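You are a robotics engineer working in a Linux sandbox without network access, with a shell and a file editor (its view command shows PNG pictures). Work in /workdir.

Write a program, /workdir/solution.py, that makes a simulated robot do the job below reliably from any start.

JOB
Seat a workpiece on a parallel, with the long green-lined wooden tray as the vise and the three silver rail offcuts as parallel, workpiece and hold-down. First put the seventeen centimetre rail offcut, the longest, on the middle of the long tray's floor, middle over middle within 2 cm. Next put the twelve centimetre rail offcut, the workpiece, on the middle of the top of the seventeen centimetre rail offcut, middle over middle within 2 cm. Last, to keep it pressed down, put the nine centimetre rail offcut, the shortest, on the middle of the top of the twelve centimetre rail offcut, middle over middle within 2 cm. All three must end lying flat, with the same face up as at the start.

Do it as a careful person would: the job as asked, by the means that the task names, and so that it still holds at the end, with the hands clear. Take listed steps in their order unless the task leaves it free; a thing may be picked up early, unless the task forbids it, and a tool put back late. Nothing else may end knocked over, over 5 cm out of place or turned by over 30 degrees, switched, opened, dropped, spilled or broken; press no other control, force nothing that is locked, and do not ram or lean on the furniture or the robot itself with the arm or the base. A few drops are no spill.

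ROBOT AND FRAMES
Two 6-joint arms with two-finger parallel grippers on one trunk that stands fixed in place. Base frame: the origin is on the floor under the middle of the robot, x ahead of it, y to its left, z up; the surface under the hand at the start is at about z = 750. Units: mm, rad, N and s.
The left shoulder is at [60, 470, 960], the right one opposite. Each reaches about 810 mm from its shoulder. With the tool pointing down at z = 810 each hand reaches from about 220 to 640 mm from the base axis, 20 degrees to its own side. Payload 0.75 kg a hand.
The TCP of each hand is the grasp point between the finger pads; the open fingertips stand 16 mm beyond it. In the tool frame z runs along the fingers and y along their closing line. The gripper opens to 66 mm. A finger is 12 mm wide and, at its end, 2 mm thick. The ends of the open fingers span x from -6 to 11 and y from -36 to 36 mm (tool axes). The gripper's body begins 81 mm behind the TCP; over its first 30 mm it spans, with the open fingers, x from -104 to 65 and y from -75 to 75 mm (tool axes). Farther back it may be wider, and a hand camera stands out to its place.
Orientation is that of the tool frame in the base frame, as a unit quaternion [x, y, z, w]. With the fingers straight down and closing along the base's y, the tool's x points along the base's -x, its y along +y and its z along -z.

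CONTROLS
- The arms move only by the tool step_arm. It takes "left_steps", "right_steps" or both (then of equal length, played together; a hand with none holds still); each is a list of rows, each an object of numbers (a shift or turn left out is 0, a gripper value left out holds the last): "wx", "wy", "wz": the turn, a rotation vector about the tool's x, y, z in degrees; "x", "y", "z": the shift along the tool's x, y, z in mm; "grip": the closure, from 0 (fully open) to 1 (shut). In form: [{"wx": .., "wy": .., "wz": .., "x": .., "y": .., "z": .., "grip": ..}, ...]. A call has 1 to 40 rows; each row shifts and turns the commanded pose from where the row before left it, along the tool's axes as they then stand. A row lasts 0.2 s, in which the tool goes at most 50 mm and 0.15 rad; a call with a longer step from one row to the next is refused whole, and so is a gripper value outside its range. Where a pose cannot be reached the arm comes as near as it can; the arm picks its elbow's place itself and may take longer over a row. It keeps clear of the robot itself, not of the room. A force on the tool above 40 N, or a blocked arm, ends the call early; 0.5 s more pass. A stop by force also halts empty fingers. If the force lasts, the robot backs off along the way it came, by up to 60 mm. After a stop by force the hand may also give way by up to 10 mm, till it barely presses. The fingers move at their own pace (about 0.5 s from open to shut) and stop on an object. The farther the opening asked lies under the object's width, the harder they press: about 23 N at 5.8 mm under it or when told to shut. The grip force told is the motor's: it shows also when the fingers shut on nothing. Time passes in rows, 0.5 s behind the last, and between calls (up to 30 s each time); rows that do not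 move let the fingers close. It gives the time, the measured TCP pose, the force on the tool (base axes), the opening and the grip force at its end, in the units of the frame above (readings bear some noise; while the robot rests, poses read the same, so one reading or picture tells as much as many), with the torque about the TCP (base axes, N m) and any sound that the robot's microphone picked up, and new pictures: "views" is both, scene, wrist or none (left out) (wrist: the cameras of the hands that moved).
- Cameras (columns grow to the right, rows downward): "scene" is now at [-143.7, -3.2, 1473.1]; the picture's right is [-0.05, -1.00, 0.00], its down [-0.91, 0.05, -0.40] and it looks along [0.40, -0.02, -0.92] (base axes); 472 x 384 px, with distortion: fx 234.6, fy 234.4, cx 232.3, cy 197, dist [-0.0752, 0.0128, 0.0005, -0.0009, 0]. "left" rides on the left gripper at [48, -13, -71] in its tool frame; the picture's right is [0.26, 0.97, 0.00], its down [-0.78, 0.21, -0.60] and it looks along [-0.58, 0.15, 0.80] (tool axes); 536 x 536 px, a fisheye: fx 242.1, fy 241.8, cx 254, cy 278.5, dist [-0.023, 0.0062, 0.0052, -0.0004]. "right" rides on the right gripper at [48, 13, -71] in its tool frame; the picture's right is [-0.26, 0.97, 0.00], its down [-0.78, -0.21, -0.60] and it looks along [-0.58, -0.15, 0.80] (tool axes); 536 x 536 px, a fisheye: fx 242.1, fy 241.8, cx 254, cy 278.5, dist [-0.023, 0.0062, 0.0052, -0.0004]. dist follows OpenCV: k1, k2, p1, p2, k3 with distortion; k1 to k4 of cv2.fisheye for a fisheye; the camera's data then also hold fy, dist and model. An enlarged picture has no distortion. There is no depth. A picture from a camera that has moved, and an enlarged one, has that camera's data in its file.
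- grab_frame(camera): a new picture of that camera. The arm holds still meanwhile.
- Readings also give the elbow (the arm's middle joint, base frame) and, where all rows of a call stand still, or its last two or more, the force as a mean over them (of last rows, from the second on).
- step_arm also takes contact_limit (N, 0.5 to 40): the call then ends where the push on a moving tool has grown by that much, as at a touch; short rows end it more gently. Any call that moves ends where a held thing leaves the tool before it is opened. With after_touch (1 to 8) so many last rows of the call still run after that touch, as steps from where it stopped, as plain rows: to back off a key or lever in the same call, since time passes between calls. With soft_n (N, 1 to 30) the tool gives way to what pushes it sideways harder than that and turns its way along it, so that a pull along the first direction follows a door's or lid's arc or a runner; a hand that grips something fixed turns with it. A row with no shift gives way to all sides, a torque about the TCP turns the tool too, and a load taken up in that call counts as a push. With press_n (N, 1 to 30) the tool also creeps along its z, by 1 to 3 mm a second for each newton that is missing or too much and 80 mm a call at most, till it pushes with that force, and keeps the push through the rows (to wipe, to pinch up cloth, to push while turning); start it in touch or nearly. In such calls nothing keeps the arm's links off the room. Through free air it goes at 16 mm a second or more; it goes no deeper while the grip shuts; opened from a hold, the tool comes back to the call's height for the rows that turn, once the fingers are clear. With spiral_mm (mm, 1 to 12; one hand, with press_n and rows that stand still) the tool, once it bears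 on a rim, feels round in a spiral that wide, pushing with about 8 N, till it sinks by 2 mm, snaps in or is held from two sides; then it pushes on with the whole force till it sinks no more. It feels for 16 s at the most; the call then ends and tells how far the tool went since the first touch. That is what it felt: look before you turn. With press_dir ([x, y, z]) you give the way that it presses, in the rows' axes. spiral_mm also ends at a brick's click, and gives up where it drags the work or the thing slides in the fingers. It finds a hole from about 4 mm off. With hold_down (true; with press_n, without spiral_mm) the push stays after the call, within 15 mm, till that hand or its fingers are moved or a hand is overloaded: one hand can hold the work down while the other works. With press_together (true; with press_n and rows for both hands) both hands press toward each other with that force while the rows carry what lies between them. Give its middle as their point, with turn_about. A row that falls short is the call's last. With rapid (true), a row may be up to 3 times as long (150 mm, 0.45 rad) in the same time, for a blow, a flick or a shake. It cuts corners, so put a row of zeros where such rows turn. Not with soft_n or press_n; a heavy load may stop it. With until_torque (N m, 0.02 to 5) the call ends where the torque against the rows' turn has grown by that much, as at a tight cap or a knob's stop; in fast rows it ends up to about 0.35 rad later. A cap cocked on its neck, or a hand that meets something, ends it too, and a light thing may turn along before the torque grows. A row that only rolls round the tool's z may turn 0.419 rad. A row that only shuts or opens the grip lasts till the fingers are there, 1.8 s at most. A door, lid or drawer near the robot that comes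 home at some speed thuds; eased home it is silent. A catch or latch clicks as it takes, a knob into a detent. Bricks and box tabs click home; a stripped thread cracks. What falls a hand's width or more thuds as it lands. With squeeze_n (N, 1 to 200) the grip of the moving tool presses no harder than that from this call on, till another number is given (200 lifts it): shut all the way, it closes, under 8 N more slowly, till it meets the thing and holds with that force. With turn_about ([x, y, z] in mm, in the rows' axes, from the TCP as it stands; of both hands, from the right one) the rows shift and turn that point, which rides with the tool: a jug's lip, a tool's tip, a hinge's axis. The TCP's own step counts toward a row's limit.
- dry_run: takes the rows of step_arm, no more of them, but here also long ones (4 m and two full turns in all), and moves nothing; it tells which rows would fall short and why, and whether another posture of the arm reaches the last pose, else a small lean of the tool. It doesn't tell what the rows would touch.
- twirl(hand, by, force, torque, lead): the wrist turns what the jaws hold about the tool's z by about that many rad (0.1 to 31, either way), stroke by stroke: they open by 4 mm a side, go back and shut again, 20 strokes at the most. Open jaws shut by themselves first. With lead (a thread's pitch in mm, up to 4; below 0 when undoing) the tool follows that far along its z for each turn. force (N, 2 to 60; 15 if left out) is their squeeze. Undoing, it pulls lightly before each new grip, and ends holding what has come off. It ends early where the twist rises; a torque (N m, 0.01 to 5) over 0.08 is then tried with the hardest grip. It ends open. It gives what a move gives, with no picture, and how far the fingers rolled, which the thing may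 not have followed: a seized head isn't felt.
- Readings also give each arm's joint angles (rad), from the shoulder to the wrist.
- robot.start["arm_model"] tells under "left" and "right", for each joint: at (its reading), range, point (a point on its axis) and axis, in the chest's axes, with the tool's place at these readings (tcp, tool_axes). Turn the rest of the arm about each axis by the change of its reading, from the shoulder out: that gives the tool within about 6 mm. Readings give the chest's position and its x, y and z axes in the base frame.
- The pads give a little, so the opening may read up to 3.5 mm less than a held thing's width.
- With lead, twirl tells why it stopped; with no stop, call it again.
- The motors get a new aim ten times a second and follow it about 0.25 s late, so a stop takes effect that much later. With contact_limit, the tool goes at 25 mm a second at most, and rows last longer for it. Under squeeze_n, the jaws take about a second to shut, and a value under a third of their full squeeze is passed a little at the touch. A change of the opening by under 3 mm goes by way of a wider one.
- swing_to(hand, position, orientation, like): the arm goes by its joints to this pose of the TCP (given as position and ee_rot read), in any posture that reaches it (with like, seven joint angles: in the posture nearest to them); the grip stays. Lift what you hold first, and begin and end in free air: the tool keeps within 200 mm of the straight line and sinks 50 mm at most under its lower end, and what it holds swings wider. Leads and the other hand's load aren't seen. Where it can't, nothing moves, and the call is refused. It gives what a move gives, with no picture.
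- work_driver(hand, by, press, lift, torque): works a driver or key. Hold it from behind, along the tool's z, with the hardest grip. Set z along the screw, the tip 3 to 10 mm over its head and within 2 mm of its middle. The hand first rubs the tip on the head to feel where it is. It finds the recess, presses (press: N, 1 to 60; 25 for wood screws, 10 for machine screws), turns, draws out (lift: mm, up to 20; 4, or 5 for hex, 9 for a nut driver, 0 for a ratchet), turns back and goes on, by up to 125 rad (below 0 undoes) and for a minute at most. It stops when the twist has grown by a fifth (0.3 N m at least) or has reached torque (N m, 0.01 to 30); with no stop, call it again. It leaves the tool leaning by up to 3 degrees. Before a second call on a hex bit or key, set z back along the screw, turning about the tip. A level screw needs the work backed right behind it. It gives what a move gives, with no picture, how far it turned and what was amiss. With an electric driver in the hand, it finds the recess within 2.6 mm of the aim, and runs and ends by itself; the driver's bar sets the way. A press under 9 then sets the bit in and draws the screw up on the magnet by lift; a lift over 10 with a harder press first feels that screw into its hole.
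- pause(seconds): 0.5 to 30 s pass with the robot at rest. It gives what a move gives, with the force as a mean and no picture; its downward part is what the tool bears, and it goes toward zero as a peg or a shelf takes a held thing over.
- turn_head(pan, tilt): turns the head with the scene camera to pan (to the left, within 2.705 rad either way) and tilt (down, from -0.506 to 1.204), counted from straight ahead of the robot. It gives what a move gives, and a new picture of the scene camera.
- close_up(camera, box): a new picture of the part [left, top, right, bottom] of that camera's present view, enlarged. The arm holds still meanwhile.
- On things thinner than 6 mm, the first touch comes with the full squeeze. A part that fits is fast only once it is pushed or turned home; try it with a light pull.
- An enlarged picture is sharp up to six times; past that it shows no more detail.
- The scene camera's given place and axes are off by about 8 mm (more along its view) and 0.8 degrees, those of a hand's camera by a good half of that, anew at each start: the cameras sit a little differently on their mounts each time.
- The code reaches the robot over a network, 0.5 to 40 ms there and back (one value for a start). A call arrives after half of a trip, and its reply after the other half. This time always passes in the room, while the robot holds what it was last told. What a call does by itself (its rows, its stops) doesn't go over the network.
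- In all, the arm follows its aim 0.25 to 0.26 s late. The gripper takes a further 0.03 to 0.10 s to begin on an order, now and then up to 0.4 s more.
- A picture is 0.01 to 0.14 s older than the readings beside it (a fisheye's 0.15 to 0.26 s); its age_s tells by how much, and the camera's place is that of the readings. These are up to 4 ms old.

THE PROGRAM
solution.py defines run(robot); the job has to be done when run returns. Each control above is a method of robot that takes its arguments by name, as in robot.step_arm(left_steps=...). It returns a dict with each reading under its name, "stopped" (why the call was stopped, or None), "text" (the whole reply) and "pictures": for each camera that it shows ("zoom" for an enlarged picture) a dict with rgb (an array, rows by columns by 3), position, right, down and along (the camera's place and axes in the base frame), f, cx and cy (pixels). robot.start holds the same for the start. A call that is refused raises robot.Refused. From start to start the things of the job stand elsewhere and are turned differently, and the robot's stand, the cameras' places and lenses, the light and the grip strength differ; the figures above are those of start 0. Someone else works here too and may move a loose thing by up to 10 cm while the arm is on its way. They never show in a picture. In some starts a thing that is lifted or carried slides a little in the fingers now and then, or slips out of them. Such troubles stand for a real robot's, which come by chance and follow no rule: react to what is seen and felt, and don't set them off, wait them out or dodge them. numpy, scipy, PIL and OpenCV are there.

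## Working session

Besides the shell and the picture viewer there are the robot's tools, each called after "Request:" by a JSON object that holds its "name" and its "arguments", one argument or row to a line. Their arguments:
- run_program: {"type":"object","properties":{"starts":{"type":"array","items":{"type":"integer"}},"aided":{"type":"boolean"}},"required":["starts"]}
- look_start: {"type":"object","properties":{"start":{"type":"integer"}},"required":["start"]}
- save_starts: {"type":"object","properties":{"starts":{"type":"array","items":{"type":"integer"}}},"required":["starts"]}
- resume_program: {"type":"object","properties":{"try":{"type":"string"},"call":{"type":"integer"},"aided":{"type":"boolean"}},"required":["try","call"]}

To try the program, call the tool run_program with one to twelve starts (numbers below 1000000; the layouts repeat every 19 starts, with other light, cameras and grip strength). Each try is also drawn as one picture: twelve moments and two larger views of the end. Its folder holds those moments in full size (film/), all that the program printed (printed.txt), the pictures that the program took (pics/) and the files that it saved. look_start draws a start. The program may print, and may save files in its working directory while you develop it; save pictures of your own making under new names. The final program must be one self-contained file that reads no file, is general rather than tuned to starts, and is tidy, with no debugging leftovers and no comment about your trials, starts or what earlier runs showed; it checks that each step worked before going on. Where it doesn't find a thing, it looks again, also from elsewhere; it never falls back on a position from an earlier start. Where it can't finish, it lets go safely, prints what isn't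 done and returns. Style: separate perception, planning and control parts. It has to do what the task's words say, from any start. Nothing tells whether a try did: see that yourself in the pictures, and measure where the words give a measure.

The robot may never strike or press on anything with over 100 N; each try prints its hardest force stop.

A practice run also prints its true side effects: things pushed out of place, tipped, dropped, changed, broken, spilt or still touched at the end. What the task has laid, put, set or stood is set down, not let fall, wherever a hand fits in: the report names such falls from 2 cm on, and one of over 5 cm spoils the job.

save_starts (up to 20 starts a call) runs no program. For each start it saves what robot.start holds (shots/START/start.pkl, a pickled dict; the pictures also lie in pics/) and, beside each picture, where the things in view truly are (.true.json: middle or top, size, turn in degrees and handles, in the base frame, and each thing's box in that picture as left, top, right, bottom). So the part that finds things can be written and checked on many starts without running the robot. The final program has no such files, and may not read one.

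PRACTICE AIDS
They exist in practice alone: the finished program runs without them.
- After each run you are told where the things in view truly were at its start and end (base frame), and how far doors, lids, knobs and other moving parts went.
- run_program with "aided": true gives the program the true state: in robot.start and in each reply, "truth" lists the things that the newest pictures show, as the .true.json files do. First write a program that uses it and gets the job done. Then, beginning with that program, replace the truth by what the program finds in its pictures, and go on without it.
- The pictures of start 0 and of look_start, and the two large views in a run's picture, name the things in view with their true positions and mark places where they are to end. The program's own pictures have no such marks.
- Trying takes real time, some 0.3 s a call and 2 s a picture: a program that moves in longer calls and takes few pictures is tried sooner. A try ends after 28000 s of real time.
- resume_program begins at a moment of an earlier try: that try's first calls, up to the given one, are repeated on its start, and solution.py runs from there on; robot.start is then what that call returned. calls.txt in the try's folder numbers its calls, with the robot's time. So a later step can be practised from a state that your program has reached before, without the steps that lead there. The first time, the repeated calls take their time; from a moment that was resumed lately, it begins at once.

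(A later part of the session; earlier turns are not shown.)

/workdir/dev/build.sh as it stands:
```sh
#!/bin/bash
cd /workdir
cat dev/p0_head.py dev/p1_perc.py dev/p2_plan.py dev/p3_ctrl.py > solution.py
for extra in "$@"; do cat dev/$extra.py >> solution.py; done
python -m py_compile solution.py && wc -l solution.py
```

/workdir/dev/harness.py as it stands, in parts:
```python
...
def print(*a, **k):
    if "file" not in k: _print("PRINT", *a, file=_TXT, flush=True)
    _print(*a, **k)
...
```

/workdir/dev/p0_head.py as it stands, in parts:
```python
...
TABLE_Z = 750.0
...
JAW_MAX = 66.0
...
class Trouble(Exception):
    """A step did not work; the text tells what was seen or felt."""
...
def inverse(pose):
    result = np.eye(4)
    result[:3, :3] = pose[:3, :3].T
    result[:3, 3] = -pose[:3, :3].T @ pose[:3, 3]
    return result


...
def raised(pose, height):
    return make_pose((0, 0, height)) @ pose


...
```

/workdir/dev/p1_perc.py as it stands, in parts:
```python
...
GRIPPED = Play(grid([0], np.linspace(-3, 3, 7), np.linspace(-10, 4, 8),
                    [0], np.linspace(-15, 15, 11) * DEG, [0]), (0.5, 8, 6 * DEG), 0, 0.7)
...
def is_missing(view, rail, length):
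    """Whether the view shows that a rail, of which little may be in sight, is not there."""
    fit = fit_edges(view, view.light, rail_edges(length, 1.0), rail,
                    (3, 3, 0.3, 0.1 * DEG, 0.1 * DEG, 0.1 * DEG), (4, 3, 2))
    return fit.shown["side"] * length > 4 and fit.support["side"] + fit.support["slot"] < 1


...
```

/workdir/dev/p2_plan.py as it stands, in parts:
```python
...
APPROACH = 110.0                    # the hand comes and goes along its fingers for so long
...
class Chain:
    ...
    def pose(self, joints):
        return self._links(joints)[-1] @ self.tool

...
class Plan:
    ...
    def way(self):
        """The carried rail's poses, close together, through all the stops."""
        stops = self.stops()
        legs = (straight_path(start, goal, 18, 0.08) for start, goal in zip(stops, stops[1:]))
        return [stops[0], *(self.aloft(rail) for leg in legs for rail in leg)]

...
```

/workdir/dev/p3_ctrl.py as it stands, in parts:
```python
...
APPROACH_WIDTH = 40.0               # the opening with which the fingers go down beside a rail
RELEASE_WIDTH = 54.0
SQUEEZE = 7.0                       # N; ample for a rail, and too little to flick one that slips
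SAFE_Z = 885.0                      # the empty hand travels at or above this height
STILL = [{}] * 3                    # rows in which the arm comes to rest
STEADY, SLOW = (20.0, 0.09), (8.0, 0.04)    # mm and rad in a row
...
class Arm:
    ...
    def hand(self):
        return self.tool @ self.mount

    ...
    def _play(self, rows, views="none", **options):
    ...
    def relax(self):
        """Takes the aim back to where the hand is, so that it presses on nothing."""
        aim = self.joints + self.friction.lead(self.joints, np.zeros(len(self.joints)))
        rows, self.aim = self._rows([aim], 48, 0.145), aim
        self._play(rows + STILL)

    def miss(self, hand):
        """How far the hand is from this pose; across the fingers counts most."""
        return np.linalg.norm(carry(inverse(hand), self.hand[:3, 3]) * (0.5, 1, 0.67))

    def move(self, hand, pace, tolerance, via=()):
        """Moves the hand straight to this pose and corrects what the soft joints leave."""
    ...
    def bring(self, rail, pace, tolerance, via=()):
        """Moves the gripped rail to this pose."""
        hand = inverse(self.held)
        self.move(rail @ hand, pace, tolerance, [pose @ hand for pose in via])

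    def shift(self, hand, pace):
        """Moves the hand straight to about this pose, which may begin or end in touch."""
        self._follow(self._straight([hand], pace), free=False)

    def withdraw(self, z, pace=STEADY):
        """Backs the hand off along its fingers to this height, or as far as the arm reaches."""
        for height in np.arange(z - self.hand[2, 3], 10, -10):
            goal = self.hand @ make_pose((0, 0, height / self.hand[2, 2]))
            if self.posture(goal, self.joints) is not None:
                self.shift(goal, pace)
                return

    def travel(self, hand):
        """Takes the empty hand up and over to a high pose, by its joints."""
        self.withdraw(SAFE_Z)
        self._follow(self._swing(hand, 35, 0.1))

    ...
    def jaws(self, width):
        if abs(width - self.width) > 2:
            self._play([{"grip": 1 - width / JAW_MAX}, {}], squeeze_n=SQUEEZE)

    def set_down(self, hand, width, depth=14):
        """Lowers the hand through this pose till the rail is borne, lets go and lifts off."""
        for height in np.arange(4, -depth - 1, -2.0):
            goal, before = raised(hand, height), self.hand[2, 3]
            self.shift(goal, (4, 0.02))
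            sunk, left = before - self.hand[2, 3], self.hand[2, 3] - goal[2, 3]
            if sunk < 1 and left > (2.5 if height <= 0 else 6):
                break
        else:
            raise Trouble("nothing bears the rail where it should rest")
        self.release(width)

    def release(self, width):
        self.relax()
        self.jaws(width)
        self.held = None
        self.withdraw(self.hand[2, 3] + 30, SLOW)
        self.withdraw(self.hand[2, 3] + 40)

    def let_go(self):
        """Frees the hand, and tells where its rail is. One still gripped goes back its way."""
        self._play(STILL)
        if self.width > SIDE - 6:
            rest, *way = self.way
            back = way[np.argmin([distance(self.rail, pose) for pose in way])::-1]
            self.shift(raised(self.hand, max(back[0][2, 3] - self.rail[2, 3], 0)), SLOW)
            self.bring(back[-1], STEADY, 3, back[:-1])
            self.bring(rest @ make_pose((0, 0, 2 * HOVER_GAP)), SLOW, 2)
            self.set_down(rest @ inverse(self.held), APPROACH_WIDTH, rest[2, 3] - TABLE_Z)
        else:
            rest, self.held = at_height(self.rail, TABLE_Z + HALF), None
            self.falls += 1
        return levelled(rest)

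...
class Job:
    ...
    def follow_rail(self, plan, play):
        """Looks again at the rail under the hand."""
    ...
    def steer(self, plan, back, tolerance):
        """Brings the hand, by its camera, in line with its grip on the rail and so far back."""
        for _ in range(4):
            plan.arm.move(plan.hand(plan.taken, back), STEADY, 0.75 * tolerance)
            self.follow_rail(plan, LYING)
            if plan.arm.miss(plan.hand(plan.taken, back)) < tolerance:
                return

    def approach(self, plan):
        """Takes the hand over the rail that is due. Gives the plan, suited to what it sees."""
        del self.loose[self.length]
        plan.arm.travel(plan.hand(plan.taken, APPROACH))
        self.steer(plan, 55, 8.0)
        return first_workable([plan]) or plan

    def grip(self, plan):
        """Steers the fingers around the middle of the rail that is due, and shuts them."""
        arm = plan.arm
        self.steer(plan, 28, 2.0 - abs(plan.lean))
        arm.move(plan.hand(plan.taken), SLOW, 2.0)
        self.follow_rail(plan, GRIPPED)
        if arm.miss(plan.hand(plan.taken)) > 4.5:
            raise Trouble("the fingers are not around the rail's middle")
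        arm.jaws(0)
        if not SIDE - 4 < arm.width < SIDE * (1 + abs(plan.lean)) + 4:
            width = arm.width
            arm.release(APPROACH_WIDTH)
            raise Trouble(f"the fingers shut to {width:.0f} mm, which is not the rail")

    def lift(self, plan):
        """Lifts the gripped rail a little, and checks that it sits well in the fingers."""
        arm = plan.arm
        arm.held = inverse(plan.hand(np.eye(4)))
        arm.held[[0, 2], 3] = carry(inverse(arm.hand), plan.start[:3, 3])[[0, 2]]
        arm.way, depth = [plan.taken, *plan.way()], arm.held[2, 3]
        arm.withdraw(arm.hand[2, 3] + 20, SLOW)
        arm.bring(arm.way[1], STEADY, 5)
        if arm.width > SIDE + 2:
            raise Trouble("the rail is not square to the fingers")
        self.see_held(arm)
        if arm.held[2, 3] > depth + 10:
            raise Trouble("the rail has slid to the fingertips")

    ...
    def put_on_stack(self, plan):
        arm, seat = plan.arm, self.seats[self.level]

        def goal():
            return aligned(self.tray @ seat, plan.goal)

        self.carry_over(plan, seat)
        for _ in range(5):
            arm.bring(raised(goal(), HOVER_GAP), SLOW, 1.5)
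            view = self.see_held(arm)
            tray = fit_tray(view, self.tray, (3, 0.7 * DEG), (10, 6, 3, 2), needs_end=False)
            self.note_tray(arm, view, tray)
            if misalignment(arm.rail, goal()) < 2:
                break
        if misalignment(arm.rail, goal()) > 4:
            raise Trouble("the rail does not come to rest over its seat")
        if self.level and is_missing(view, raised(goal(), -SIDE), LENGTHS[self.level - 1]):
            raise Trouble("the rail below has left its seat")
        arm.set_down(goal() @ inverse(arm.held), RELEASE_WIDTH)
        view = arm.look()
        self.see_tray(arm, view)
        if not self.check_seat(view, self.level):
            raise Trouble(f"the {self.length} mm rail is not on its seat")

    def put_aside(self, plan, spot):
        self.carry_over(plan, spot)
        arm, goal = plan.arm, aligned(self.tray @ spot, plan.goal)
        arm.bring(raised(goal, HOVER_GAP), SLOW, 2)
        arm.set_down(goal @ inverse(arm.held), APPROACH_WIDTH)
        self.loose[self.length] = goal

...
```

Request:
{"name": "run_program", "arguments": {
  "starts": [1],
  "aided": true
}}

```text
start 1: the program ran to its end; ended at 58 s after 40 calls; force stops 0; side effects: none; picture: runs/021_start1/film.png
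truly, at the start (base frame, mm): seventeen centimetre rail offcut middle [243.0, -123.0, 763.0], turned 0.0 degrees; capture tray top [333.0, -27.0, 755.0], turned -180.0 degrees; twelve centimetre rail offcut middle [384.0, -399.0, 763.0], turned -90.0 degrees; nine centimetre rail offcut middle [405.0, 224.0, 763.0], turned -90.0 degrees; capture tray middle [333.0, -27.0, 758.0], turned -180.0 degrees; clock start button middle [521.0, -298.0, 771.0], slid to -0.0 (shut 0.0, open 3.0); clock reset button middle [521.0, -337.0, 771.0], slid to -0.0 (shut 0.0, open 3.0); clock minutes button middle [521.0, -259.0, 771.0], slid to -0.0 (shut 0.0, open 3.0); clock rocker middle [569.0, -320.0, 813.0], turned to -6.0 degrees (shut -6.0, open 6.0); clock power switch middle [521.0, -385.0, 772.0], slid to 14.0 (shut 0.0, open 14.0); chess clock middle [563.0, -320.0, 779.0], turned -90.0 degrees; eraser middle [515.0, -185.0, 756.0], turned -15.0 degrees; score card middle [560.0, -90.0, 750.0], turned -86.0 degrees; sponge middle [550.0, 215.0, 766.0]; battery lid middle [610.0, -320.0, 778.0], turned to -0.0 degrees (shut 0.0, open 88.0); rubber stamp middle [670.0, 40.0, 789.0], turned -80.0 degrees
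truly, at the end (base frame, mm): seventeen centimetre rail offcut middle [243.0, -121.0, 763.0], turned 0.0 degrees; capture tray top [334.0, -27.0, 755.0], turned -180.0 degrees; twelve centimetre rail offcut middle [384.0, -399.0, 763.0], turned -90.0 degrees; nine centimetre rail offcut middle [405.0, 224.0, 763.0], turned -90.0 degrees; weighing tray middle [430.0, 370.0, 758.0], turned -90.0 degrees; clock power switch middle [521.0, -385.0, 772.0], slid to 14.0 (shut 0.0, open 14.0); clock reset button middle [521.0, -337.0, 771.0], slid to -0.0 (shut 0.0, open 3.0); clock rocker middle [569.0, -320.0, 813.0], turned to -6.0 degrees (shut -6.0, open 6.0); clock start button middle [521.0, -298.0, 771.0], slid to -0.0 (shut 0.0, open 3.0); clock minutes button middle [521.0, -259.0, 771.0], slid to -0.0 (shut 0.0, open 3.0); chess clock middle [563.0, -320.0, 779.0], turned -90.0 degrees; kitchen scale tare button middle [564.0, 315.0, 769.0], slid to -0.0 (shut 0.0, open 2.0); battery lid middle [610.0, -320.0, 778.0], turned to -0.0 degrees (shut 0.0, open 88.0); eraser middle [515.0, -185.0, 756.0], turned -15.0 degrees; sponge middle [550.0, 215.0, 766.0]; kitchen scale middle [650.0, 370.0, 759.0], turned -90.0 degrees
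truly, parts that move: clock start button slides from 0 (shut) to 3 (open) mm: -0 at the start, -0 to -0 on the way, -0 at the end; clock reset button slides from 0 (shut) to 3 (open) mm: -0 at the start, -0 to -0 on the way, -0 at the end; clock minutes button slides from 0 (shut) to 3 (open) mm: -0 at the start, -0 to -0 on the way, -0 at the end; clock rocker turns from -6 (shut) to 6 (open) degrees: -6 at the start, -6 to -6 on the way, -6 at the end; clock power switch slides from 0 (shut) to 14 (open) mm: 14 at the start, 14 to 14 on the way, 14 at the end; battery lid turns from 0 (shut) to 88 (open) degrees: -0 at the start, -0 to -0 on the way, -0 at the end; kitchen scale tare button slides from 0 (shut) to 2 (open) mm: -0 at the start, -0 to -0 on the way, -0 at the end; battery lid catch slides from 0 (shut) to 9 (open) mm: 0 at the start, 0 to 0 on the way, 0 at the end
shut200 t 36.2 w 24.7 N 20.7 [240.0, -120.7, 771.8]
still t 37.4 w 24.7 N 21.5 [240.1, -120.6, 771.8]
ease7 t 38.6 w 25.2 N 7.1 [240.5, -120.4, 771.8]
still t 39.7 w 25.2 N 6.6 [240.5, -120.3, 771.7]
firm200 t 41.0 w 24.7 N 20.3 [240.7, -120.2, 771.7]
still t 42.1 w 24.7 N 20.4 [240.8, -120.2, 771.7]
ease7+grip t 43.0 w 25.4 N 7.2 [241.0, -119.6, 771.6]
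still t 44.1 w 25.4 N 6.7 [241.0, -119.5, 771.5]
firm20 t 45.4 w 24.8 N 19.6 [240.9, -119.8, 771.5]
still t 46.5 w 24.8 N 20.1 [240.9, -119.8, 771.5]
firm200+grip t 47.4 w 24.8 N 20.1 [240.9, -119.8, 771.5]
still t 48.5 w 24.8 N 20.1 [240.9, -119.8, 771.5]
```

```bash
cd /workdir; python - <<'E'
import re
def sub(path, a, b):
    s=open(path).read(); assert s.count(a)==1,(s.count(a),a); open(path,'w').write(s.replace(a,b))
P='dev/p3_ctrl.py'
sub(P,'''SQUEEZE = 7.0                       # N; ample for a rail, and too little to flick one that slips
''','''FIRM = 30.0                         # N; the squeeze that squares a rail, and feels it land
LIGHT = 7.0                         # N; ample to carry a rail, and hardly flicks one that slips
''')
sub(P,'''            self._play([{"grip": 1 - width / JAW_MAX}, {}], squeeze_n=SQUEEZE)

    def set_down(self, hand, width, depth=14):
        """Lowers the hand through this pose till the rail is borne, lets go and lifts off."""
        for height in np.arange(4, -depth - 1, -2.0):
            goal, before = raised(hand, height), self.hand[2, 3]
            self.shift(goal, (4, 0.02))
            sunk, left = before - self.hand[2, 3], self.hand[2, 3] - goal[2, 3]
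            if sunk < 1 and left > (2.5 if height <= 0 else 6):
                break
        else:
            raise Trouble("nothing bears the rail where it should rest")
        self.release(width)
''','''            self._play([{"grip": 1 - width / JAW_MAX}, {}], squeeze_n=FIRM)

    def squeeze(self, force):
        self._play([{}], squeeze_n=force)

    def lower(self, rail, depth=14):
        """Lowers the gripped rail through this pose. Tells whether something came to bear it."""
        self.squeeze(FIRM)
        for height in np.arange(4, -depth - 1, -2.0):
            goal, before = raised(rail @ inverse(self.held), height), self.hand[2, 3]
            self.shift(goal, (4, 0.02))
            sunk, left = before - self.hand[2, 3], self.hand[2, 3] - goal[2, 3]
            if sunk < 1 and left > (2.5 if height <= 0 else 6):
                return True
        return False

    def set_down(self, rail, width):
        if not self.lower(rail):
            raise Trouble("nothing bears the rail where it should rest")
        self.release(width)
''')
sub(P,'''            self.set_down(rest @ inverse(self.held), APPROACH_WIDTH, rest[2, 3] - TABLE_Z)
''','''            self.lower(rest, rest[2, 3] - TABLE_Z + 4)
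            self.release(APPROACH_WIDTH)
''')
sub(P,'''        arm.set_down(goal() @ inverse(arm.held), RELEASE_WIDTH)''','''        arm.set_down(goal(), RELEASE_WIDTH)''')
sub(P,'''        arm.set_down(goal @ inverse(arm.held), APPROACH_WIDTH)''','''        arm.set_down(goal, APPROACH_WIDTH)''')
sub(P,'''        plan.arm.travel(plan.hand(plan.taken, APPROACH))
''','''        plan.arm.travel(plan.hand(plan.taken, APPROACH))
        plan.arm.jaws(APPROACH_WIDTH)
''')
sub(P,'''        """Steers the fingers around the middle of the rail that is due, and shuts them."""
        arm = plan.arm
        self.steer(plan, 28, 2.0 - abs(plan.lean))
        arm.move(plan.hand(plan.taken), SLOW, 2.0)
        self.follow_rail(plan, GRIPPED)
        if arm.miss(plan.hand(plan.taken)) > 4.5:
''','''        """Steers the fingers around the middle of the rail that is due, and shuts them.

        Next to the tray's rim a fingertip may land on it; the rail is then gripped higher up.
        """
        arm = plan.arm
        self.steer(plan, 28, 2.0 - abs(plan.lean))
        arm.move(plan.hand(plan.taken, 10), SLOW, 2.0)
        arm.shift(plan.hand(plan.taken), SLOW)
        arm.relax()
        self.follow_rail(plan, GRIPPED)
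        if min(arm.miss(plan.hand(plan.taken, back)) for back in (0, 5)) > 4.5:
''')
sub(P,'''        arm.withdraw(arm.hand[2, 3] + 20, SLOW)
        arm.bring(arm.way[1], STEADY, 5)
''','''        arm.withdraw(arm.hand[2, 3] + 16, SLOW)
        arm.squeeze(LIGHT)
        arm.bring(arm.way[1], STEADY, 5)
''')
P='dev/p1_perc.py'
sub(P,'''    return fit.shown["side"] * length > 4 and fit.support["side"] + fit.support["slot"] < 1
''','''    return fit.shown["side"] * length > 4 and sum(fit.support.values()) < 1
''')
E
dev/build.sh harness drop
```

```text
1581 solution.py
```

Request:
{"name": "run_program", "arguments": {
  "starts": [35,23,25,22,15,13],
  "aided": true
}}

```text
start 35: the program ran to its end; ended at 513 s after 304 calls; force stops 0; side effects: none; picture: runs/022_start35/film.png
truly, at the start (base frame, mm): seventeen centimetre rail offcut middle [206.0, -70.0, 763.0], turned 0.0 degrees; capture tray top [330.0, -50.0, 755.0], turned 0.0 degrees; twelve centimetre rail offcut middle [283.0, -377.0, 763.0], turned -90.0 degrees; nine centimetre rail offcut middle [382.0, 171.0, 763.0], turned -90.0 degrees; clock rocker middle [519.0, -320.0, 813.0], turned to -6.0 degrees (shut -6.0, open 6.0); capture tray middle [330.0, -50.0, 758.0], turned 0.0 degrees; clock reset button middle [471.0, -337.0, 771.0], slid to -0.0 (shut 0.0, open 3.0); clock power switch middle [471.0, -385.0, 772.0], slid to 14.0 (shut 0.0, open 14.0); clock start button middle [471.0, -298.0, 771.0], slid to -0.0 (shut 0.0, open 3.0); chess clock middle [513.0, -320.0, 779.0], turned -90.0 degrees; battery lid catch middle [566.0, -358.0, 781.0], slid to 0.0 (shut 0.0, open 9.0); battery lid middle [560.0, -320.0, 778.0], turned to -0.0 degrees (shut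 0.0, open 88.0); clock minutes button middle [471.0, -259.0, 771.0], slid to -0.0 (shut 0.0, open 3.0); score card middle [510.0, -90.0, 750.0], turned -86.0 degrees; eraser middle [465.0, -185.0, 756.0], turned -15.0 degrees; sponge middle [500.0, 215.0, 766.0]
truly, at the end (base frame, mm): seventeen centimetre rail offcut middle [331.0, -49.0, 768.0], turned 0.0 degrees; capture tray top [330.0, -50.0, 755.0], turned 0.0 degrees; twelve centimetre rail offcut middle [333.0, -50.0, 793.0], turned 179.0 degrees; nine centimetre rail offcut middle [332.0, -52.0, 818.0], turned 178.0 degrees; weighing tray middle [380.0, 370.0, 758.0], turned -90.0 degrees; clock reset button middle [471.0, -337.0, 771.0], slid to -0.0 (shut 0.0, open 3.0); clock rocker middle [519.0, -320.0, 813.0], turned to -6.0 degrees (shut -6.0, open 6.0); clock start button middle [471.0, -298.0, 771.0], slid to -0.0 (shut 0.0, open 3.0); clock minutes button middle [471.0, -259.0, 771.0], slid to -0.0 (shut 0.0, open 3.0); kitchen scale tare button middle [514.0, 315.0, 769.0], slid to -0.0 (shut 0.0, open 2.0); chess clock middle [513.0, -320.0, 779.0], turned -90.0 degrees; battery lid middle [560.0, -320.0, 778.0], turned to -0.0 degrees (shut 0.0, open 88.0); sponge middle [500.0, 215.0, 766.0]; eraser middle [465.0, -185.0, 756.0], turned -15.0 degrees; black king middle [558.0, -613.0, 834.0], turned -96.0 degrees; kitchen scale middle [600.0, 370.0, 759.0], turned -90.0 degrees
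truly, parts that move: clock rocker turns from -6 (shut) to 6 (open) degrees: -6 at the start, -6 to -6 on the way, -6 at the end; clock reset button slides from 0 (shut) to 3 (open) mm: -0 at the start, -0 to -0 on the way, -0 at the end; clock power switch slides from 0 (shut) to 14 (open) mm: 14 at the start, 14 to 14 on the way, 14 at the end; clock start button slides from 0 (shut) to 3 (open) mm: -0 at the start, -0 to -0 on the way, -0 at the end; battery lid catch slides from 0 (shut) to 9 (open) mm: 0 at the start, 0 to 0 on the way, 0 at the end; battery lid turns from 0 (shut) to 88 (open) degrees: -0 at the start, -0 to -0 on the way, -0 at the end; clock minutes button slides from 0 (shut) to 3 (open) mm: -0 at the start, -0 to -0 on the way, -0 at the end; kitchen scale tare button slides from 0 (shut) to 2 (open) mm: -0 at the start, -0 to -0 on the way, -0 at the end
Setback: the rail lies elsewhere now.
Setback: test drop.
Setback: test drop.
Setback: the rail is not seen under the hand.
Setback: the 120 mm rail is nowhere to be seen.
Setback: test drop.
The three rails are stacked in the middle of the tray.
Not confirmed: that a rail which fell has the same face up; its faces look alike.
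170r3L25 170r0 DROP170@-1:tilt0 170r0 120r-5 DROP120@135:tilt100 120r0 120r-10 90l10 DROP90@123:tilt93 90l10 TILT twelve 90 TILT nine 90 calls 304 pics 82 t 513 real 793

start 23: the program ran to its end; ended at 520 s after 316 calls; force stops 0; side effects: none; picture: runs/022_start23/film.png
truly, at the start (base frame, mm): seventeen centimetre rail offcut middle [235.0, -58.0, 763.0], turned 0.0 degrees; capture tray top [380.0, -50.0, 755.0], turned 0.0 degrees; twelve centimetre rail offcut middle [290.0, -374.0, 763.0], turned -90.0 degrees; nine centimetre rail offcut middle [267.0, 185.0, 763.0], turned -90.0 degrees; capture tray middle [380.0, -50.0, 758.0], turned 0.0 degrees; clock rocker middle [569.0, -320.0, 813.0], turned to -6.0 degrees (shut -6.0, open 6.0); clock reset button middle [521.0, -337.0, 771.0], slid to -0.0 (shut 0.0, open 3.0); clock start button middle [521.0, -298.0, 771.0], slid to -0.0 (shut 0.0, open 3.0); clock power switch middle [521.0, -385.0, 772.0], slid to 14.0 (shut 0.0, open 14.0); clock minutes button middle [521.0, -259.0, 771.0], slid to -0.0 (shut 0.0, open 3.0); chess clock middle [563.0, -320.0, 779.0], turned -90.0 degrees; sponge middle [550.0, 215.0, 766.0]; eraser middle [515.0, -185.0, 756.0], turned -15.0 degrees; battery lid middle [610.0, -320.0, 778.0], turned to -0.0 degrees (shut 0.0, open 88.0); score card middle [560.0, -90.0, 750.0], turned -86.0 degrees; rubber stamp middle [670.0, 40.0, 789.0], turned -80.0 degrees
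truly, at the end (base frame, mm): seventeen centimetre rail offcut middle [379.0, -50.0, 768.0], turned 0.0 degrees; capture tray top [380.0, -50.0, 755.0], turned 0.0 degrees; twelve centimetre rail offcut middle [380.0, -48.0, 793.0], turned 179.0 degrees; nine centimetre rail offcut middle [381.0, -48.0, 818.0], turned -179.0 degrees; weighing tray middle [430.0, 370.0, 758.0], turned -90.0 degrees; clock reset button middle [521.0, -337.0, 771.0], slid to -0.0 (shut 0.0, open 3.0); clock rocker middle [569.0, -320.0, 813.0], turned to -6.0 degrees (shut -6.0, open 6.0); chess clock middle [563.0, -320.0, 779.0], turned -90.0 degrees; kitchen scale tare button middle [564.0, 315.0, 769.0], slid to -0.0 (shut 0.0, open 2.0); battery lid middle [610.0, -320.0, 778.0], turned to -0.0 degrees (shut 0.0, open 88.0); sponge middle [550.0, 215.0, 766.0]; eraser middle [515.0, -185.0, 756.0], turned -15.0 degrees; black king middle [608.0, -613.0, 834.0], turned -96.0 degrees; kitchen scale middle [650.0, 370.0, 759.0], turned -90.0 degrees
truly, parts that move: clock rocker turns from -6 (shut) to 6 (open) degrees: -6 at the start, -6 to -6 on the way, -6 at the end; clock reset button slides from 0 (shut) to 3 (open) mm: -0 at the start, -0 to -0 on the way, -0 at the end; clock start button slides from 0 (shut) to 3 (open) mm: -0 at the start, -0 to -0 on the way, -0 at the end; clock power switch slides from 0 (shut) to 14 (open) mm: 14 at the start, 14 to 14 on the way, 14 at the end; clock minutes button slides from 0 (shut) to 3 (open) mm: -0 at the start, -0 to -0 on the way, -0 at the end; battery lid turns from 0 (shut) to 88 (open) degrees: -0 at the start, -0 to -0 on the way, -0 at the end; battery lid catch slides from 0 (shut) to 9 (open) mm: 0 at the start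, 0 to 0 on the way, 0 at the end; kitchen scale tare button slides from 0 (shut) to 2 (open) mm: -0 at the start, -0 to -0 on the way, -0 at the end
Setback: the right arm was stopped (stopped in row 5 (right hand): the held thing left the tool; the commanded pose is now the measured one).
Setback: test drop.
Setback: the rail lies elsewhere now.
Setback: test drop.
Setback: the left arm was stopped (stopped in row 29 (left hand): the held thing left the tool; the commanded pose is now the measured one).
The three rails are stacked in the middle of the tray.
Not confirmed: that a rail which fell has the same face up; its faces look alike.
170r-0L5 170r-0L5 DROP170@-21:tilt0 170r0 170r0 120r5 DROP120@117:tilt13 120r0 90l15 90l0relay 90r0 TILT nine 90 calls 316 pics 76 t 520 real 794

start 25: the program ran to its end; ended at 574 s after 325 calls; force stops 0; side effects: none; picture: runs/022_start25/film.png
truly, at the start (base frame, mm): seventeen centimetre rail offcut middle [283.0, -133.0, 763.0], turned 0.0 degrees; capture tray top [386.0, -120.0, 755.0], turned 6.0 degrees; twelve centimetre rail offcut middle [370.0, -307.0, 763.0], turned -90.0 degrees; nine centimetre rail offcut middle [378.0, 134.0, 763.0], turned -90.0 degrees; clock start button middle [521.0, -298.0, 771.0], slid to -0.0 (shut 0.0, open 3.0); clock reset button middle [521.0, -337.0, 771.0], slid to -0.0 (shut 0.0, open 3.0); clock minutes button middle [521.0, -259.0, 771.0], slid to -0.0 (shut 0.0, open 3.0); clock rocker middle [569.0, -320.0, 813.0], turned to -6.0 degrees (shut -6.0, open 6.0); clock power switch middle [521.0, -385.0, 772.0], slid to 14.0 (shut 0.0, open 14.0); capture tray middle [386.0, -120.0, 758.0], turned 6.0 degrees; chess clock middle [563.0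, -320.0, 779.0], turned -90.0 degrees; eraser middle [515.0, -185.0, 756.0], turned -15.0 degrees; sponge middle [550.0, 215.0, 766.0]; score card middle [560.0, -90.0, 750.0], turned -86.0 degrees; rubber stamp middle [670.0, 40.0, 789.0], turned -80.0 degrees; pencil middle [635.0, -90.0, 754.0], turned -96.0 degrees
truly, at the end (base frame, mm): seventeen centimetre rail offcut middle [387.0, -117.0, 768.0], turned 6.0 degrees; capture tray top [386.0, -120.0, 755.0], turned 6.0 degrees; twelve centimetre rail offcut middle [388.0, -116.0, 793.0], turned 6.0 degrees; nine centimetre rail offcut middle [288.0, -39.0, 763.0], turned -173.0 degrees; weighing tray middle [430.0, 370.0, 758.0], turned -90.0 degrees; clock reset button middle [521.0, -337.0, 771.0], slid to -0.0 (shut 0.0, open 3.0); clock rocker middle [569.0, -320.0, 813.0], turned to -6.0 degrees (shut -6.0, open 6.0); chess clock middle [563.0, -320.0, 779.0], turned -90.0 degrees; kitchen scale tare button middle [564.0, 315.0, 769.0], slid to -0.0 (shut 0.0, open 2.0); capture tray middle [386.0, -120.0, 758.0], turned 6.0 degrees; battery lid middle [610.0, -320.0, 778.0], turned to -0.0 degrees (shut 0.0, open 88.0); eraser middle [515.0, -185.0, 756.0], turned -15.0 degrees; sponge middle [550.0, 215.0, 766.0]; black king middle [608.0, -613.0, 834.0], turned -96.0 degrees; kitchen scale middle [650.0, 370.0, 759.0], turned -90.0 degrees
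truly, parts that move: clock start button slides from 0 (shut) to 3 (open) mm: -0 at the start, -0 to -0 on the way, -0 at the end; clock reset button slides from 0 (shut) to 3 (open) mm: -0 at the start, -0 to -0 on the way, -0 at the end; clock minutes button slides from 0 (shut) to 3 (open) mm: -0 at the start, -0 to -0 on the way, -0 at the end; clock rocker turns from -6 (shut) to 6 (open) degrees: -6 at the start, -6 to -6 on the way, -6 at the end; clock power switch slides from 0 (shut) to 14 (open) mm: 14 at the start, 14 to 14 on the way, 14 at the end; battery lid turns from 0 (shut) to 88 (open) degrees: -0 at the start, -0 to -0 on the way, -0 at the end; battery lid catch slides from 0 (shut) to 9 (open) mm: 0 at the start, 0 to 0 on the way, 0 at the end; kitchen scale tare button slides from 0 (shut) to 2 (open) mm: -0 at the start, -0 to -0 on the way, -0 at the end
Setback: test drop.
Setback: the rail is not seen under the hand.
Setback: test drop.
Setback: the rail is not seen under the hand.
Setback: the right arm was stopped (stopped in row 20 (right hand): the held thing left the tool; the commanded pose is now the measured one).
Setback: the right arm was stopped (stopped in row 5 (right hand): the held thing left the tool; the commanded pose is now the measured one).
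The three rails are stacked in the middle of the tray.
Not confirmed: that a rail which fell has the same face up; its faces look alike.
170r0 DROP170@36:tilt0 170r0 120r0 120r0 DROP120@72:tilt0 120r20relay 120r0relay 120r0 120r-5 90l0relay 90r0 TILT nine 90 calls 325 pics 89 t 574 real 868

start 22: the program ran to its end; ended at 478 s after 277 calls; force stops 0; side effects: none; picture: runs/022_start22/film.png
truly, at the start (base frame, mm): seventeen centimetre rail offcut middle [253.0, 27.0, 763.0], turned 0.0 degrees; capture tray top [376.0, -114.0, 755.0], turned -6.0 degrees; twelve centimetre rail offcut middle [263.0, -292.0, 763.0], turned -90.0 degrees; nine centimetre rail offcut middle [412.0, 327.0, 763.0], turned -90.0 degrees; clock rocker middle [569.0, -270.0, 813.0], turned to -6.0 degrees (shut -6.0, open 6.0); clock reset button middle [521.0, -287.0, 771.0], slid to -0.0 (shut 0.0, open 3.0); clock start button middle [521.0, -248.0, 771.0], slid to -0.0 (shut 0.0, open 3.0); clock power switch middle [521.0, -335.0, 772.0], slid to 14.0 (shut 0.0, open 14.0); clock minutes button middle [521.0, -209.0, 771.0], slid to -0.0 (shut 0.0, open 3.0); chess clock middle [563.0, -270.0, 779.0], turned -90.0 degrees; battery lid middle [610.0, -270.0, 778.0], turned to -0.0 degrees (shut 0.0, open 88.0); battery lid catch middle [616.0, -308.0, 781.0], slid to 0.0 (shut 0.0, open 9.0); eraser middle [515.0, -135.0, 756.0], turned -15.0 degrees; capture tray middle [376.0, -114.0, 758.0], turned -6.0 degrees; score card middle [560.0, -40.0, 750.0], turned -86.0 degrees; sponge middle [550.0, 265.0, 766.0]
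truly, at the end (base frame, mm): seventeen centimetre rail offcut middle [377.0, -114.0, 768.0], turned -6.0 degrees; capture tray top [376.0, -114.0, 755.0], turned -6.0 degrees; twelve centimetre rail offcut middle [378.0, -114.0, 793.0], turned -5.0 degrees; nine centimetre rail offcut middle [380.0, -113.0, 818.0], turned 175.0 degrees; weighing tray middle [430.0, 420.0, 758.0], turned -90.0 degrees; clock rocker middle [569.0, -270.0, 813.0], turned to -6.0 degrees (shut -6.0, open 6.0); kitchen scale tare button middle [564.0, 365.0, 769.0], slid to -0.0 (shut 0.0, open 2.0); sponge middle [550.0, 265.0, 766.0]; chess clock middle [563.0, -270.0, 779.0], turned -90.0 degrees; capture tray middle [376.0, -114.0, 758.0], turned -6.0 degrees; black king middle [608.0, -563.0, 834.0], turned -96.0 degrees; battery lid middle [610.0, -270.0, 778.0], turned to -0.0 degrees (shut 0.0, open 88.0); eraser middle [515.0, -135.0, 756.0], turned -15.0 degrees; black pawn middle [663.0, -512.0, 813.0], turned -90.0 degrees; kitchen scale middle [650.0, 420.0, 759.0], turned -90.0 degrees
truly, parts that move: clock rocker turns from -6 (shut) to 6 (open) degrees: -6 at the start, -6 to -6 on the way, -6 at the end; clock reset button slides from 0 (shut) to 3 (open) mm: -0 at the start, -0 to -0 on the way, -0 at the end; clock start button slides from 0 (shut) to 3 (open) mm: -0 at the start, -0 to -0 on the way, -0 at the end; clock power switch slides from 0 (shut) to 14 (open) mm: 14 at the start, 14 to 14 on the way, 14 at the end; clock minutes button slides from 0 (shut) to 3 (open) mm: -0 at the start, -0 to -0 on the way, -0 at the end; battery lid turns from 0 (shut) to 88 (open) degrees: -0 at the start, -0 to -0 on the way, -0 at the end; battery lid catch slides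 from 0 (shut) to 9 (open) mm: 0 at the start, 0 to 0 on the way, 0 at the end; kitchen scale tare button slides from 0 (shut) to 2 (open) mm: -0 at the start, -0 to -0 on the way, -0 at the end
Setback: the rail is not seen under the hand.
Setback: test drop.
Setback: test drop.
Setback: the right arm was stopped (stopped in row 9 (right hand): the held thing left the tool; the commanded pose is now the measured one).
The three rails are stacked in the middle of the tray.
Not confirmed: that a rail which fell has the same face up; its faces look alike.
170r0 170r0 DROP170@30:tilt0 170r0 120r0 DROP120@104:tilt88 120r0 90l0relay 90r0 90r-10 TILT twelve 90 TILT nine 90 calls 277 pics 71 t 478 real 734

start 15: the program ran to its end; ended at 965 s after 552 calls; force stops 0; side effects: none; picture: runs/022_start15/film.png
truly, at the start (base frame, mm): seventeen centimetre rail offcut middle [274.0, 26.0, 763.0], turned 0.0 degrees; capture tray top [379.0, 26.0, 755.0], turned -7.0 degrees; twelve centimetre rail offcut middle [274.0, -198.0, 763.0], turned -90.0 degrees; nine centimetre rail offcut middle [284.0, 243.0, 763.0], turned -90.0 degrees; capture tray middle [379.0, 26.0, 758.0], turned -7.0 degrees; clock rocker middle [569.0, -220.0, 813.0], turned to -6.0 degrees (shut -6.0, open 6.0); clock reset button middle [521.0, -237.0, 771.0], slid to -0.0 (shut 0.0, open 3.0); eraser middle [515.0, -85.0, 756.0], turned -15.0 degrees; clock power switch middle [521.0, -285.0, 772.0], slid to 14.0 (shut 0.0, open 14.0); chess clock middle [563.0, -220.0, 779.0], turned -90.0 degrees; battery lid middle [610.0, -220.0, 778.0], turned to -0.0 degrees (shut 0.0, open 88.0); score card middle [560.0, 10.0, 750.0], turned -86.0 degrees; sponge middle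 [550.0, 315.0, 766.0]; rubber stamp middle [670.0, 140.0, 789.0], turned -80.0 degrees; pencil middle [635.0, 10.0, 754.0], turned -96.0 degrees
truly, at the end (base frame, mm): seventeen centimetre rail offcut middle [383.0, 35.0, 768.0], turned 171.0 degrees; capture tray top [383.0, 37.0, 755.0], turned -8.0 degrees; twelve centimetre rail offcut middle [385.0, 34.0, 793.0], turned -7.0 degrees; nine centimetre rail offcut middle [384.0, 33.0, 818.0], turned 173.0 degrees; weighing tray middle [430.0, 470.0, 758.0], turned -90.0 degrees; clock power switch middle [521.0, -285.0, 772.0], slid to 14.0 (shut 0.0, open 14.0); kitchen scale tare button middle [564.0, 415.0, 769.0], slid to -0.0 (shut 0.0, open 2.0); sponge middle [550.0, 315.0, 766.0]; clock reset button middle [521.0, -237.0, 771.0], slid to -0.0 (shut 0.0, open 3.0); clock rocker middle [569.0, -220.0, 813.0], turned to -6.0 degrees (shut -6.0, open 6.0); black king middle [608.0, -513.0, 834.0], turned -96.0 degrees; chess clock middle [563.0, -220.0, 779.0], turned -90.0 degrees; black pawn middle [663.0, -462.0, 813.0], turned -90.0 degrees; battery lid middle [610.0, -220.0, 778.0], turned to -0.0 degrees (shut 0.0, open 88.0); kitchen scale middle [650.0, 470.0, 759.0], turned -90.0 degrees
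truly, parts that move: clock rocker turns from -6 (shut) to 6 (open) degrees: -6 at the start, -6 to -6 on the way, -6 at the end; clock reset button slides from 0 (shut) to 3 (open) mm: -0 at the start, -0 to -0 on the way, -0 at the end; clock power switch slides from 0 (shut) to 14 (open) mm: 14 at the start, 14 to 14 on the way, 14 at the end; battery lid turns from 0 (shut) to 88 (open) degrees: -0 at the start, -0 to -0 on the way, -0 at the end; kitchen scale tare button slides from 0 (shut) to 2 (open) mm: -0 at the start, -0 to -0 on the way, -0 at the end; clock start button slides from 0 (shut) to 3 (open) mm: -0 at the start, -0 to -0 on the way, -0 at the end; clock minutes button slides from 0 (shut) to 3 (open) mm: -0 at the start, -0 to -0 on the way, -0 at the end; battery lid catch slides from 0 (shut) to 9 (open) mm: 0 at the start, 0 to 0 on the way, 0 at the end
Setback: test drop.
Setback: the fingers are not around the rail's middle.
Setback: the fingers are not around the rail's middle.
Setback: test drop.
Setback: the rail has slid to the fingertips.
Setback: the rail has slid to the fingertips.
Setback: the tray is not where it was.
Setback: the left arm was stopped (stopped in row 5 (left hand): the held thing left the tool; the commanded pose is now the measured one).
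Setback: test drop.
Setback: the left arm was stopped (stopped in row 7 (left hand): the held thing left the tool; the commanded pose is now the measured one).
The three rails are stacked in the middle of the tray.
Not confirmed: that a rail which fell has the same face up; its faces look alike.
170l0 DROP170@-19:tilt90 170l0 170l0 170l0 120r10 DROP120@87:tilt18 120r0relay 120r0relay 120r0relay 120r-0L5 170l0 120l0 120l0 90l0 DROP90@105:tilt15 90l0 90l0 TILT seventeen 90 calls 552 pics 146 t 965 real 1494

start 13: the program ran to its end; ended at 491 s after 302 calls; force stops 0; side effects: none; picture: runs/022_start13/film.png
truly, at the start (base frame, mm): seventeen centimetre rail offcut middle [336.0, -73.0, 763.0], turned 0.0 degrees; capture tray top [435.0, 20.0, 755.0], turned -176.0 degrees; twelve centimetre rail offcut middle [307.0, -211.0, 763.0], turned -90.0 degrees; nine centimetre rail offcut middle [412.0, 352.0, 763.0], turned -90.0 degrees; capture tray middle [435.0, 20.0, 758.0], turned -176.0 degrees; clock minutes button middle [571.0, -159.0, 771.0], slid to -0.0 (shut 0.0, open 3.0); eraser middle [565.0, -85.0, 756.0], turned -15.0 degrees; clock rocker middle [619.0, -220.0, 813.0], turned to -6.0 degrees (shut -6.0, open 6.0); chess clock middle [613.0, -220.0, 779.0], turned -90.0 degrees; score card middle [610.0, 10.0, 750.0], turned -86.0 degrees; sponge middle [600.0, 315.0, 766.0]
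truly, at the end (base frame, mm): seventeen centimetre rail offcut middle [435.0, 19.0, 768.0], turned 4.0 degrees; capture tray top [435.0, 20.0, 755.0], turned -176.0 degrees; twelve centimetre rail offcut middle [435.0, 19.0, 793.0], turned -176.0 degrees; nine centimetre rail offcut middle [438.0, 16.0, 818.0], turned -175.0 degrees; weighing tray middle [480.0, 470.0, 758.0], turned -90.0 degrees; sponge middle [600.0, 315.0, 766.0]; kitchen scale tare button middle [614.0, 415.0, 769.0], slid to -0.0 (shut 0.0, open 2.0); clock reset button middle [571.0, -237.0, 771.0], slid to -0.0 (shut 0.0, open 3.0); clock start button middle [571.0, -198.0, 771.0], slid to -0.0 (shut 0.0, open 3.0); clock rocker middle [619.0, -220.0, 813.0], turned to -6.0 degrees (shut -6.0, open 6.0); black king middle [658.0, -513.0, 834.0], turned -96.0 degrees; chess clock middle [613.0, -220.0, 779.0], turned -90.0 degrees; clock minutes button middle [571.0, -159.0, 771.0], slid to -0.0 (shut 0.0, open 3.0)
truly, parts that move: clock minutes button slides from 0 (shut) to 3 (open) mm: -0 at the start, -0 to -0 on the way, -0 at the end; clock rocker turns from -6 (shut) to 6 (open) degrees: -6 at the start, -6 to -6 on the way, -6 at the end; clock power switch slides from 0 (shut) to 14 (open) mm: 14 at the start, 14 to 14 on the way, 14 at the end; clock reset button slides from 0 (shut) to 3 (open) mm: -0 at the start, -0 to -0 on the way, -0 at the end; clock start button slides from 0 (shut) to 3 (open) mm: -0 at the start, -0 to -0 on the way, -0 at the end; kitchen scale tare button slides from 0 (shut) to 2 (open) mm: -0 at the start, -0 to -0 on the way, -0 at the end; battery lid turns from 0 (shut) to 88 (open) degrees: -0 at the start, -0 to -0 on the way, -0 at the end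; ink pad lid turns from 0 (shut) to 130 (open) degrees: -0 at the start, -0 to -0 on the way, -0 at the end
Setback: test drop.
Setback: test drop.
Setback: the left arm was stopped (stopped in row 13 (left hand): the held thing left the tool; the commanded pose is now the measured one).
Setback: the left arm was stopped (stopped in row 5 (left hand): the held thing left the tool; the commanded pose is now the measured one).
Setback: the left arm was stopped (stopped in row 5 (left hand): the held thing left the tool; the commanded pose is now the measured one).
Setback: the left arm was stopped (stopped in row 5 (left hand): the held thing left the tool; the commanded pose is now the measured one).
The three rails are stacked in the middle of the tray.
Not confirmed: that a rail which fell has the same face up; its faces look alike.
170l15 DROP170@15:tilt10 170l10 120r15 DROP120@46:tilt0 120r15 90l10 90l10 90l10 90l10 90l10 calls 302 pics 71 t 491 real 714
```

```bash
cd /workdir; grep -v '^   [cd]' runs/022_start25/trace.txt | tail -22 | cut -c1-175; cat > dev/slips.py <<'E'
import re,glob,sys
for f in sorted(sum((glob.glob(f'/workdir/runs/{r}_*/trace.txt') for r in sys.argv[1:]),[])):
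    L=open(f).read().split('\n'); n=None; 
    for i,l in enumerate(L):
        m=re.match(r'PLAN (\d+) (\w+) pitch (\S+) lean (\S+)',l)
        if m: n=m.group(1); side=m.group(2); pl=m.group(3),m.group(4); held='-'
        if l.startswith('     held'): held=re.search(r'\[(.*?)\]',l).group(1).split()[2]
        if 'STOPPED' in l and 'held thing' in l:
            row=re.search(r'row (\d+)',l).group(1); ps=re.findall(r'\[(.*?)\]',l); p=ps[-2 if side=='left' else -1]
            prev=[x for x in L[:i] if re.match(r'   c\d+ t',x)][-1]; pp=re.search(r'at \[(.*?)\]',prev).group(1).split()
            def tr(lines):
                for x in lines:
                    m=re.search(rf'(?:track\w|\]) {n} .*?(true \[.*?\] \S+( TILT\d+)?)',x)
                    if m: return m.group(1).replace('.0','')
            print(f.split('/')[3],n,side[0],'p/l',*pl,'row',row,'heldz',held,'from',*pp,'stop',p,'| was',tr(L[:i][::-1]),'| now',tr(L[i:]))
E
python dev/slips.py 019 020 022
```

```text
PLAN 90 left pitch 0 lean 0 [371.5 130.2 762.5] h-1.5 p0.0 -> [273.  -35.4 762.5] h-86.1 p0.0
  #77 find [90] 90 [375.1 133.7 757.5] h-0.6 p3.0 true [378.0, 134.0, 763.0] -90.0
  #78 find [90] 90 [375.5 134.6 760.3] h0.0 p-0.2 true [378.0, 134.0, 763.0] -90.0
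  #79 find [90] 90 [375.6 134.7 760.1] h0.0 p0.2 true [378.0, 134.0, 763.0] -90.0
  #80 find [90] 90 [376.5 136.  758.8] h-0.1 p1.4 true [378.0, 134.0, 763.0] -90.0
  #81 trackH 90 [378.  136.1 806.8] h-0.5 p0.1 d [-0.3  0.8  1.5] si1.00/0.5 sl0.95/1.0 fr1.00/0.9 ba1.00/1.0 true [380.0, 135.0, 809.0] -90.0
     held [ 4.4  0.8 10.4] h0.5 p-0.0
  #82 trackH 90 [271.8 -35.4 804.7] h-86.1 p-0.1 d [ 0.6 -0.3 -0.6] si1.00/0.5 sl1.00/1.0 fr1.00/0.9 ba1.00/1.0 true [274.0, -37.0, 806.0] -175.0 TILT1
     held [ 3.8  0.6 10.9] h0.5 p-0.1
  #82 tray [ 379.4 -118.4  755. ] h94.8 p0.0 tilt [ 1.3 -3.5] rise 0.8 si0.94/0.43 en0.98/0.69 true [386.0, -120.0, 758.0] 6.0
  #83 tray [ 382.5 -116.7  755. ] h92.7 p0.0 tilt [-2.2  0.1] rise -0.5 si1.00/0.97 en1.00/0.89 true [386.0, -120.0, 758.0] 6.0
  #84 find [90] 90 [262.8 -37.  761.9] h92.6 p-1.9 true [269.0, -40.0, 763.0] -174.0
PLAN 90 right pitch 0 lean 0 [262.8 -37.  762.5] h92.6 p0.0 -> [ 384.6 -112.6  817.5] h93.1 p0.0
  #85 find [90] 90 [266.7 -37.2 758.3] h92.5 p3.7 true [269.0, -40.0, 763.0] -174.0
  #86 find [90] 90 [267.5 -37.2 759.7] h92.2 p1.6 true [269.0, -40.0, 763.0] -174.0
  #87 find [90] 90 [268.  -37.3 760.7] h92.4 p1.0 true [269.0, -40.0, 763.0] -174.0
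   STOPPED step_arm stopped in row 5 (right hand): the held thing left the tool; the comma [299.1, 400.1, 1024.8] [268.5, -31.1, 814.4]
PRINT Setback: the right arm was stopped (stopped in row 5 (right hand): the held thing left the tool; the commanded pose is now the measured one).
  #88 tray [ 387.4 -115.9  755. ] h92.7 p0.0 tilt [-2.   0.1] rise -1.3 si1.00/0.82 en1.00/0.84 true [386.0, -120.0, 758.0] 6.0
  #88 trackS 90 [ 386.1 -105.1  817.5] h93.1 p0.0 d [6.9 3.1 0. ] si0.79/1.0 sl0.90/1.0 fr0.88/1.0 ba0.00/1.0 true [288.0, -39.0, 763.0] -173.0 TILT90
PRINT The three rails are stacked in the middle of the tray.
PRINT Not confirmed: that a rail which fell has the same face up; its faces look alike.
019_start21 90 l p/l 0 0 row 4 heldz - from 395.7 264.2 793.5 stop 400.4, 264.3, 807.1 | was true [394, 264, 763] -90 | now true [396, 255, 763] -92
019_start24 170 r p/l 0 0 row 5 heldz - from 256.6 -128.9 791.7 stop 260.9, -122.9, 816.4 | was true [257, -127, 763] 0 | now true [265, -124, 763] -4
019_start24 170 r p/l 0 0 row 5 heldz - from 270.6 -123.3 788.7 stop 265.4, -126.1, 814.0 | was true [265, -124, 763] -4 | now true [266, -125, 763] -5
019_start24 170 r p/l 5 0 row 12 heldz 9.2 from 263.5 -129. 811.7 stop 352.2, -63.9, 804.8 | was true [266, -125, 803] -4 | now true [306, -83, 775] -18 TILT17
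020_start21 90 r p/l 25 0 row 10 heldz 7.6 from 486.9 -193.2 811.2 stop 496.7, -113.5, 846.1 | was true [492, -200, 806] 179 TILT1 | now true [503, -176, 773] 138 TILT14
020_start21 90 r p/l 20 0 row 7 heldz 10.1 from 376.9 -71.6 813.1 stop 412.0, -104.2, 836.9 | was true [381, -83, 806] 178 | now true [386, -85, 763] -170
020_start23 170 r p/l -5 0 row 5 heldz - from 267.2 -106.2 785.1 stop 270.0, -105.1, 811.0 | was true [274, -114, 763] -8 | now true [274, -114, 763] -8
020_start25 170 r p/l 0 0 row 5 heldz - from 361.7 -137.5 793.2 stop 362.4, -135.3, 812.0 | was true [364, -140, 768] -1 | now true [347, -142, 768] -168 TILT90
020_start25 170 r p/l -10 0 row 5 heldz - from 369.1 -97.7 797.7 stop 373.6, -101.4, 817.8 | was true [373, -112, 768] -173 TILT90 | now true [388, -109, 768] -126 TILT90
020_start35 170 r p/l -2 -20 row 4 heldz - from 209.4 -65.3 772.2 stop 218.1, -68.1, 785.8 | was true [206, -70, 763] 0 | now true [205, -70, 763] -2
020_start35 170 r p/l -2 -30 row 4 heldz - from 209.3 -64.8 773.8 stop 218.1, -70.0, 788.2 | was true [205, -70, 763] -2 | now true [206, -71, 763] -4
020_start35 170 r p/l -1 -25 row 4 heldz - from 212.2 -67.5 771.8 stop 222.1, -72.1, 785.5 | was true [206, -71, 763] -4 | now true [205, -72, 763] -5
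020_start35 170 r p/l -0 -30 row 4 heldz - from 210. -65.5 773.7 stop 215.5, -70.0, 783.3 | was true [205, -72, 763] -5 | now true [198, -70, 763] -6
022_start13 90 l p/l 10 0 row 13 heldz 7.7 from 418.5 349.8 813.8 stop 419.4, 248.1, 810.6 | was true [414, 353, 807] -90 | now true [419, 285, 763] -136
022_start13 90 l p/l 10 0 row 5 heldz - from 417.9 283.5 785.6 stop 422.9, 282.5, 813.0 | was true [419, 285, 763] -136 | now true [422, 292, 763] -126
022_start13 90 l p/l 10 0 row 5 heldz - from 421.7 292.1 784.3 stop 428.0, 291.1, 812.8 | was true [422, 292, 763] -126 | now true [436, 304, 763] -127
022_start13 90 l p/l 10 0 row 5 heldz - from 437.7 299.7 786.1 stop 442.5, 302.0, 813.0 | was true [436, 304, 763] -127 | now true [446, 311, 763] -128
022_start15 120 l p/l 0 0 row 5 heldz - from 286.3 -15.9 786.8 stop 287.6, -14.6, 811.2 | was true [283, -14, 763] -5 | now true [282, -15, 763] -6
022_start15 90 l p/l 0 0 row 7 heldz - from 402.2 177.2 800.1 stop 405.5, 203.6, 809.3 | was true [403, 177, 774] 180 TILT15 | now true [403, 209, 763] -180
022_start22 90 r p/l 0 0 row 9 heldz 7.3 from 280.9 -13.2 810.1 stop 313.5, -99.7, 843.1 | was true [278, -12, 803] 175 | now true [275, -48, 763] -19 TILT90
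022_start23 170 r p/l -0 5 row 5 heldz - from 232.8 -55.3 782.4 stop 242.7, -53.6, 808.4 | was true [235, -58, 763] 0 | now true [245, -61, 763] -1
022_start23 90 l p/l 15 0 row 29 heldz 9.4 from 266.7 181.9 813.8 stop 377.9, 42.2, 850.6 | was true [268, 186, 807] -90 | now true [397, 105, 772] -90 TILT93
022_start25 120 r p/l 0 0 row 20 heldz 6.7 from 281. -185. 811.3 stop 389.6, -234.4, 812.9 | was true [282, -189, 805] 5 | now true [377, -259, 776] 14 TILT13
022_start25 90 r p/l 0 0 row 5 heldz - from 265.6 -33.1 783.9 stop 268.5, -31.1, 814.4 | was true [269, -40, 763] -174 | now true [288, -39, 763] -173 TILT90
```

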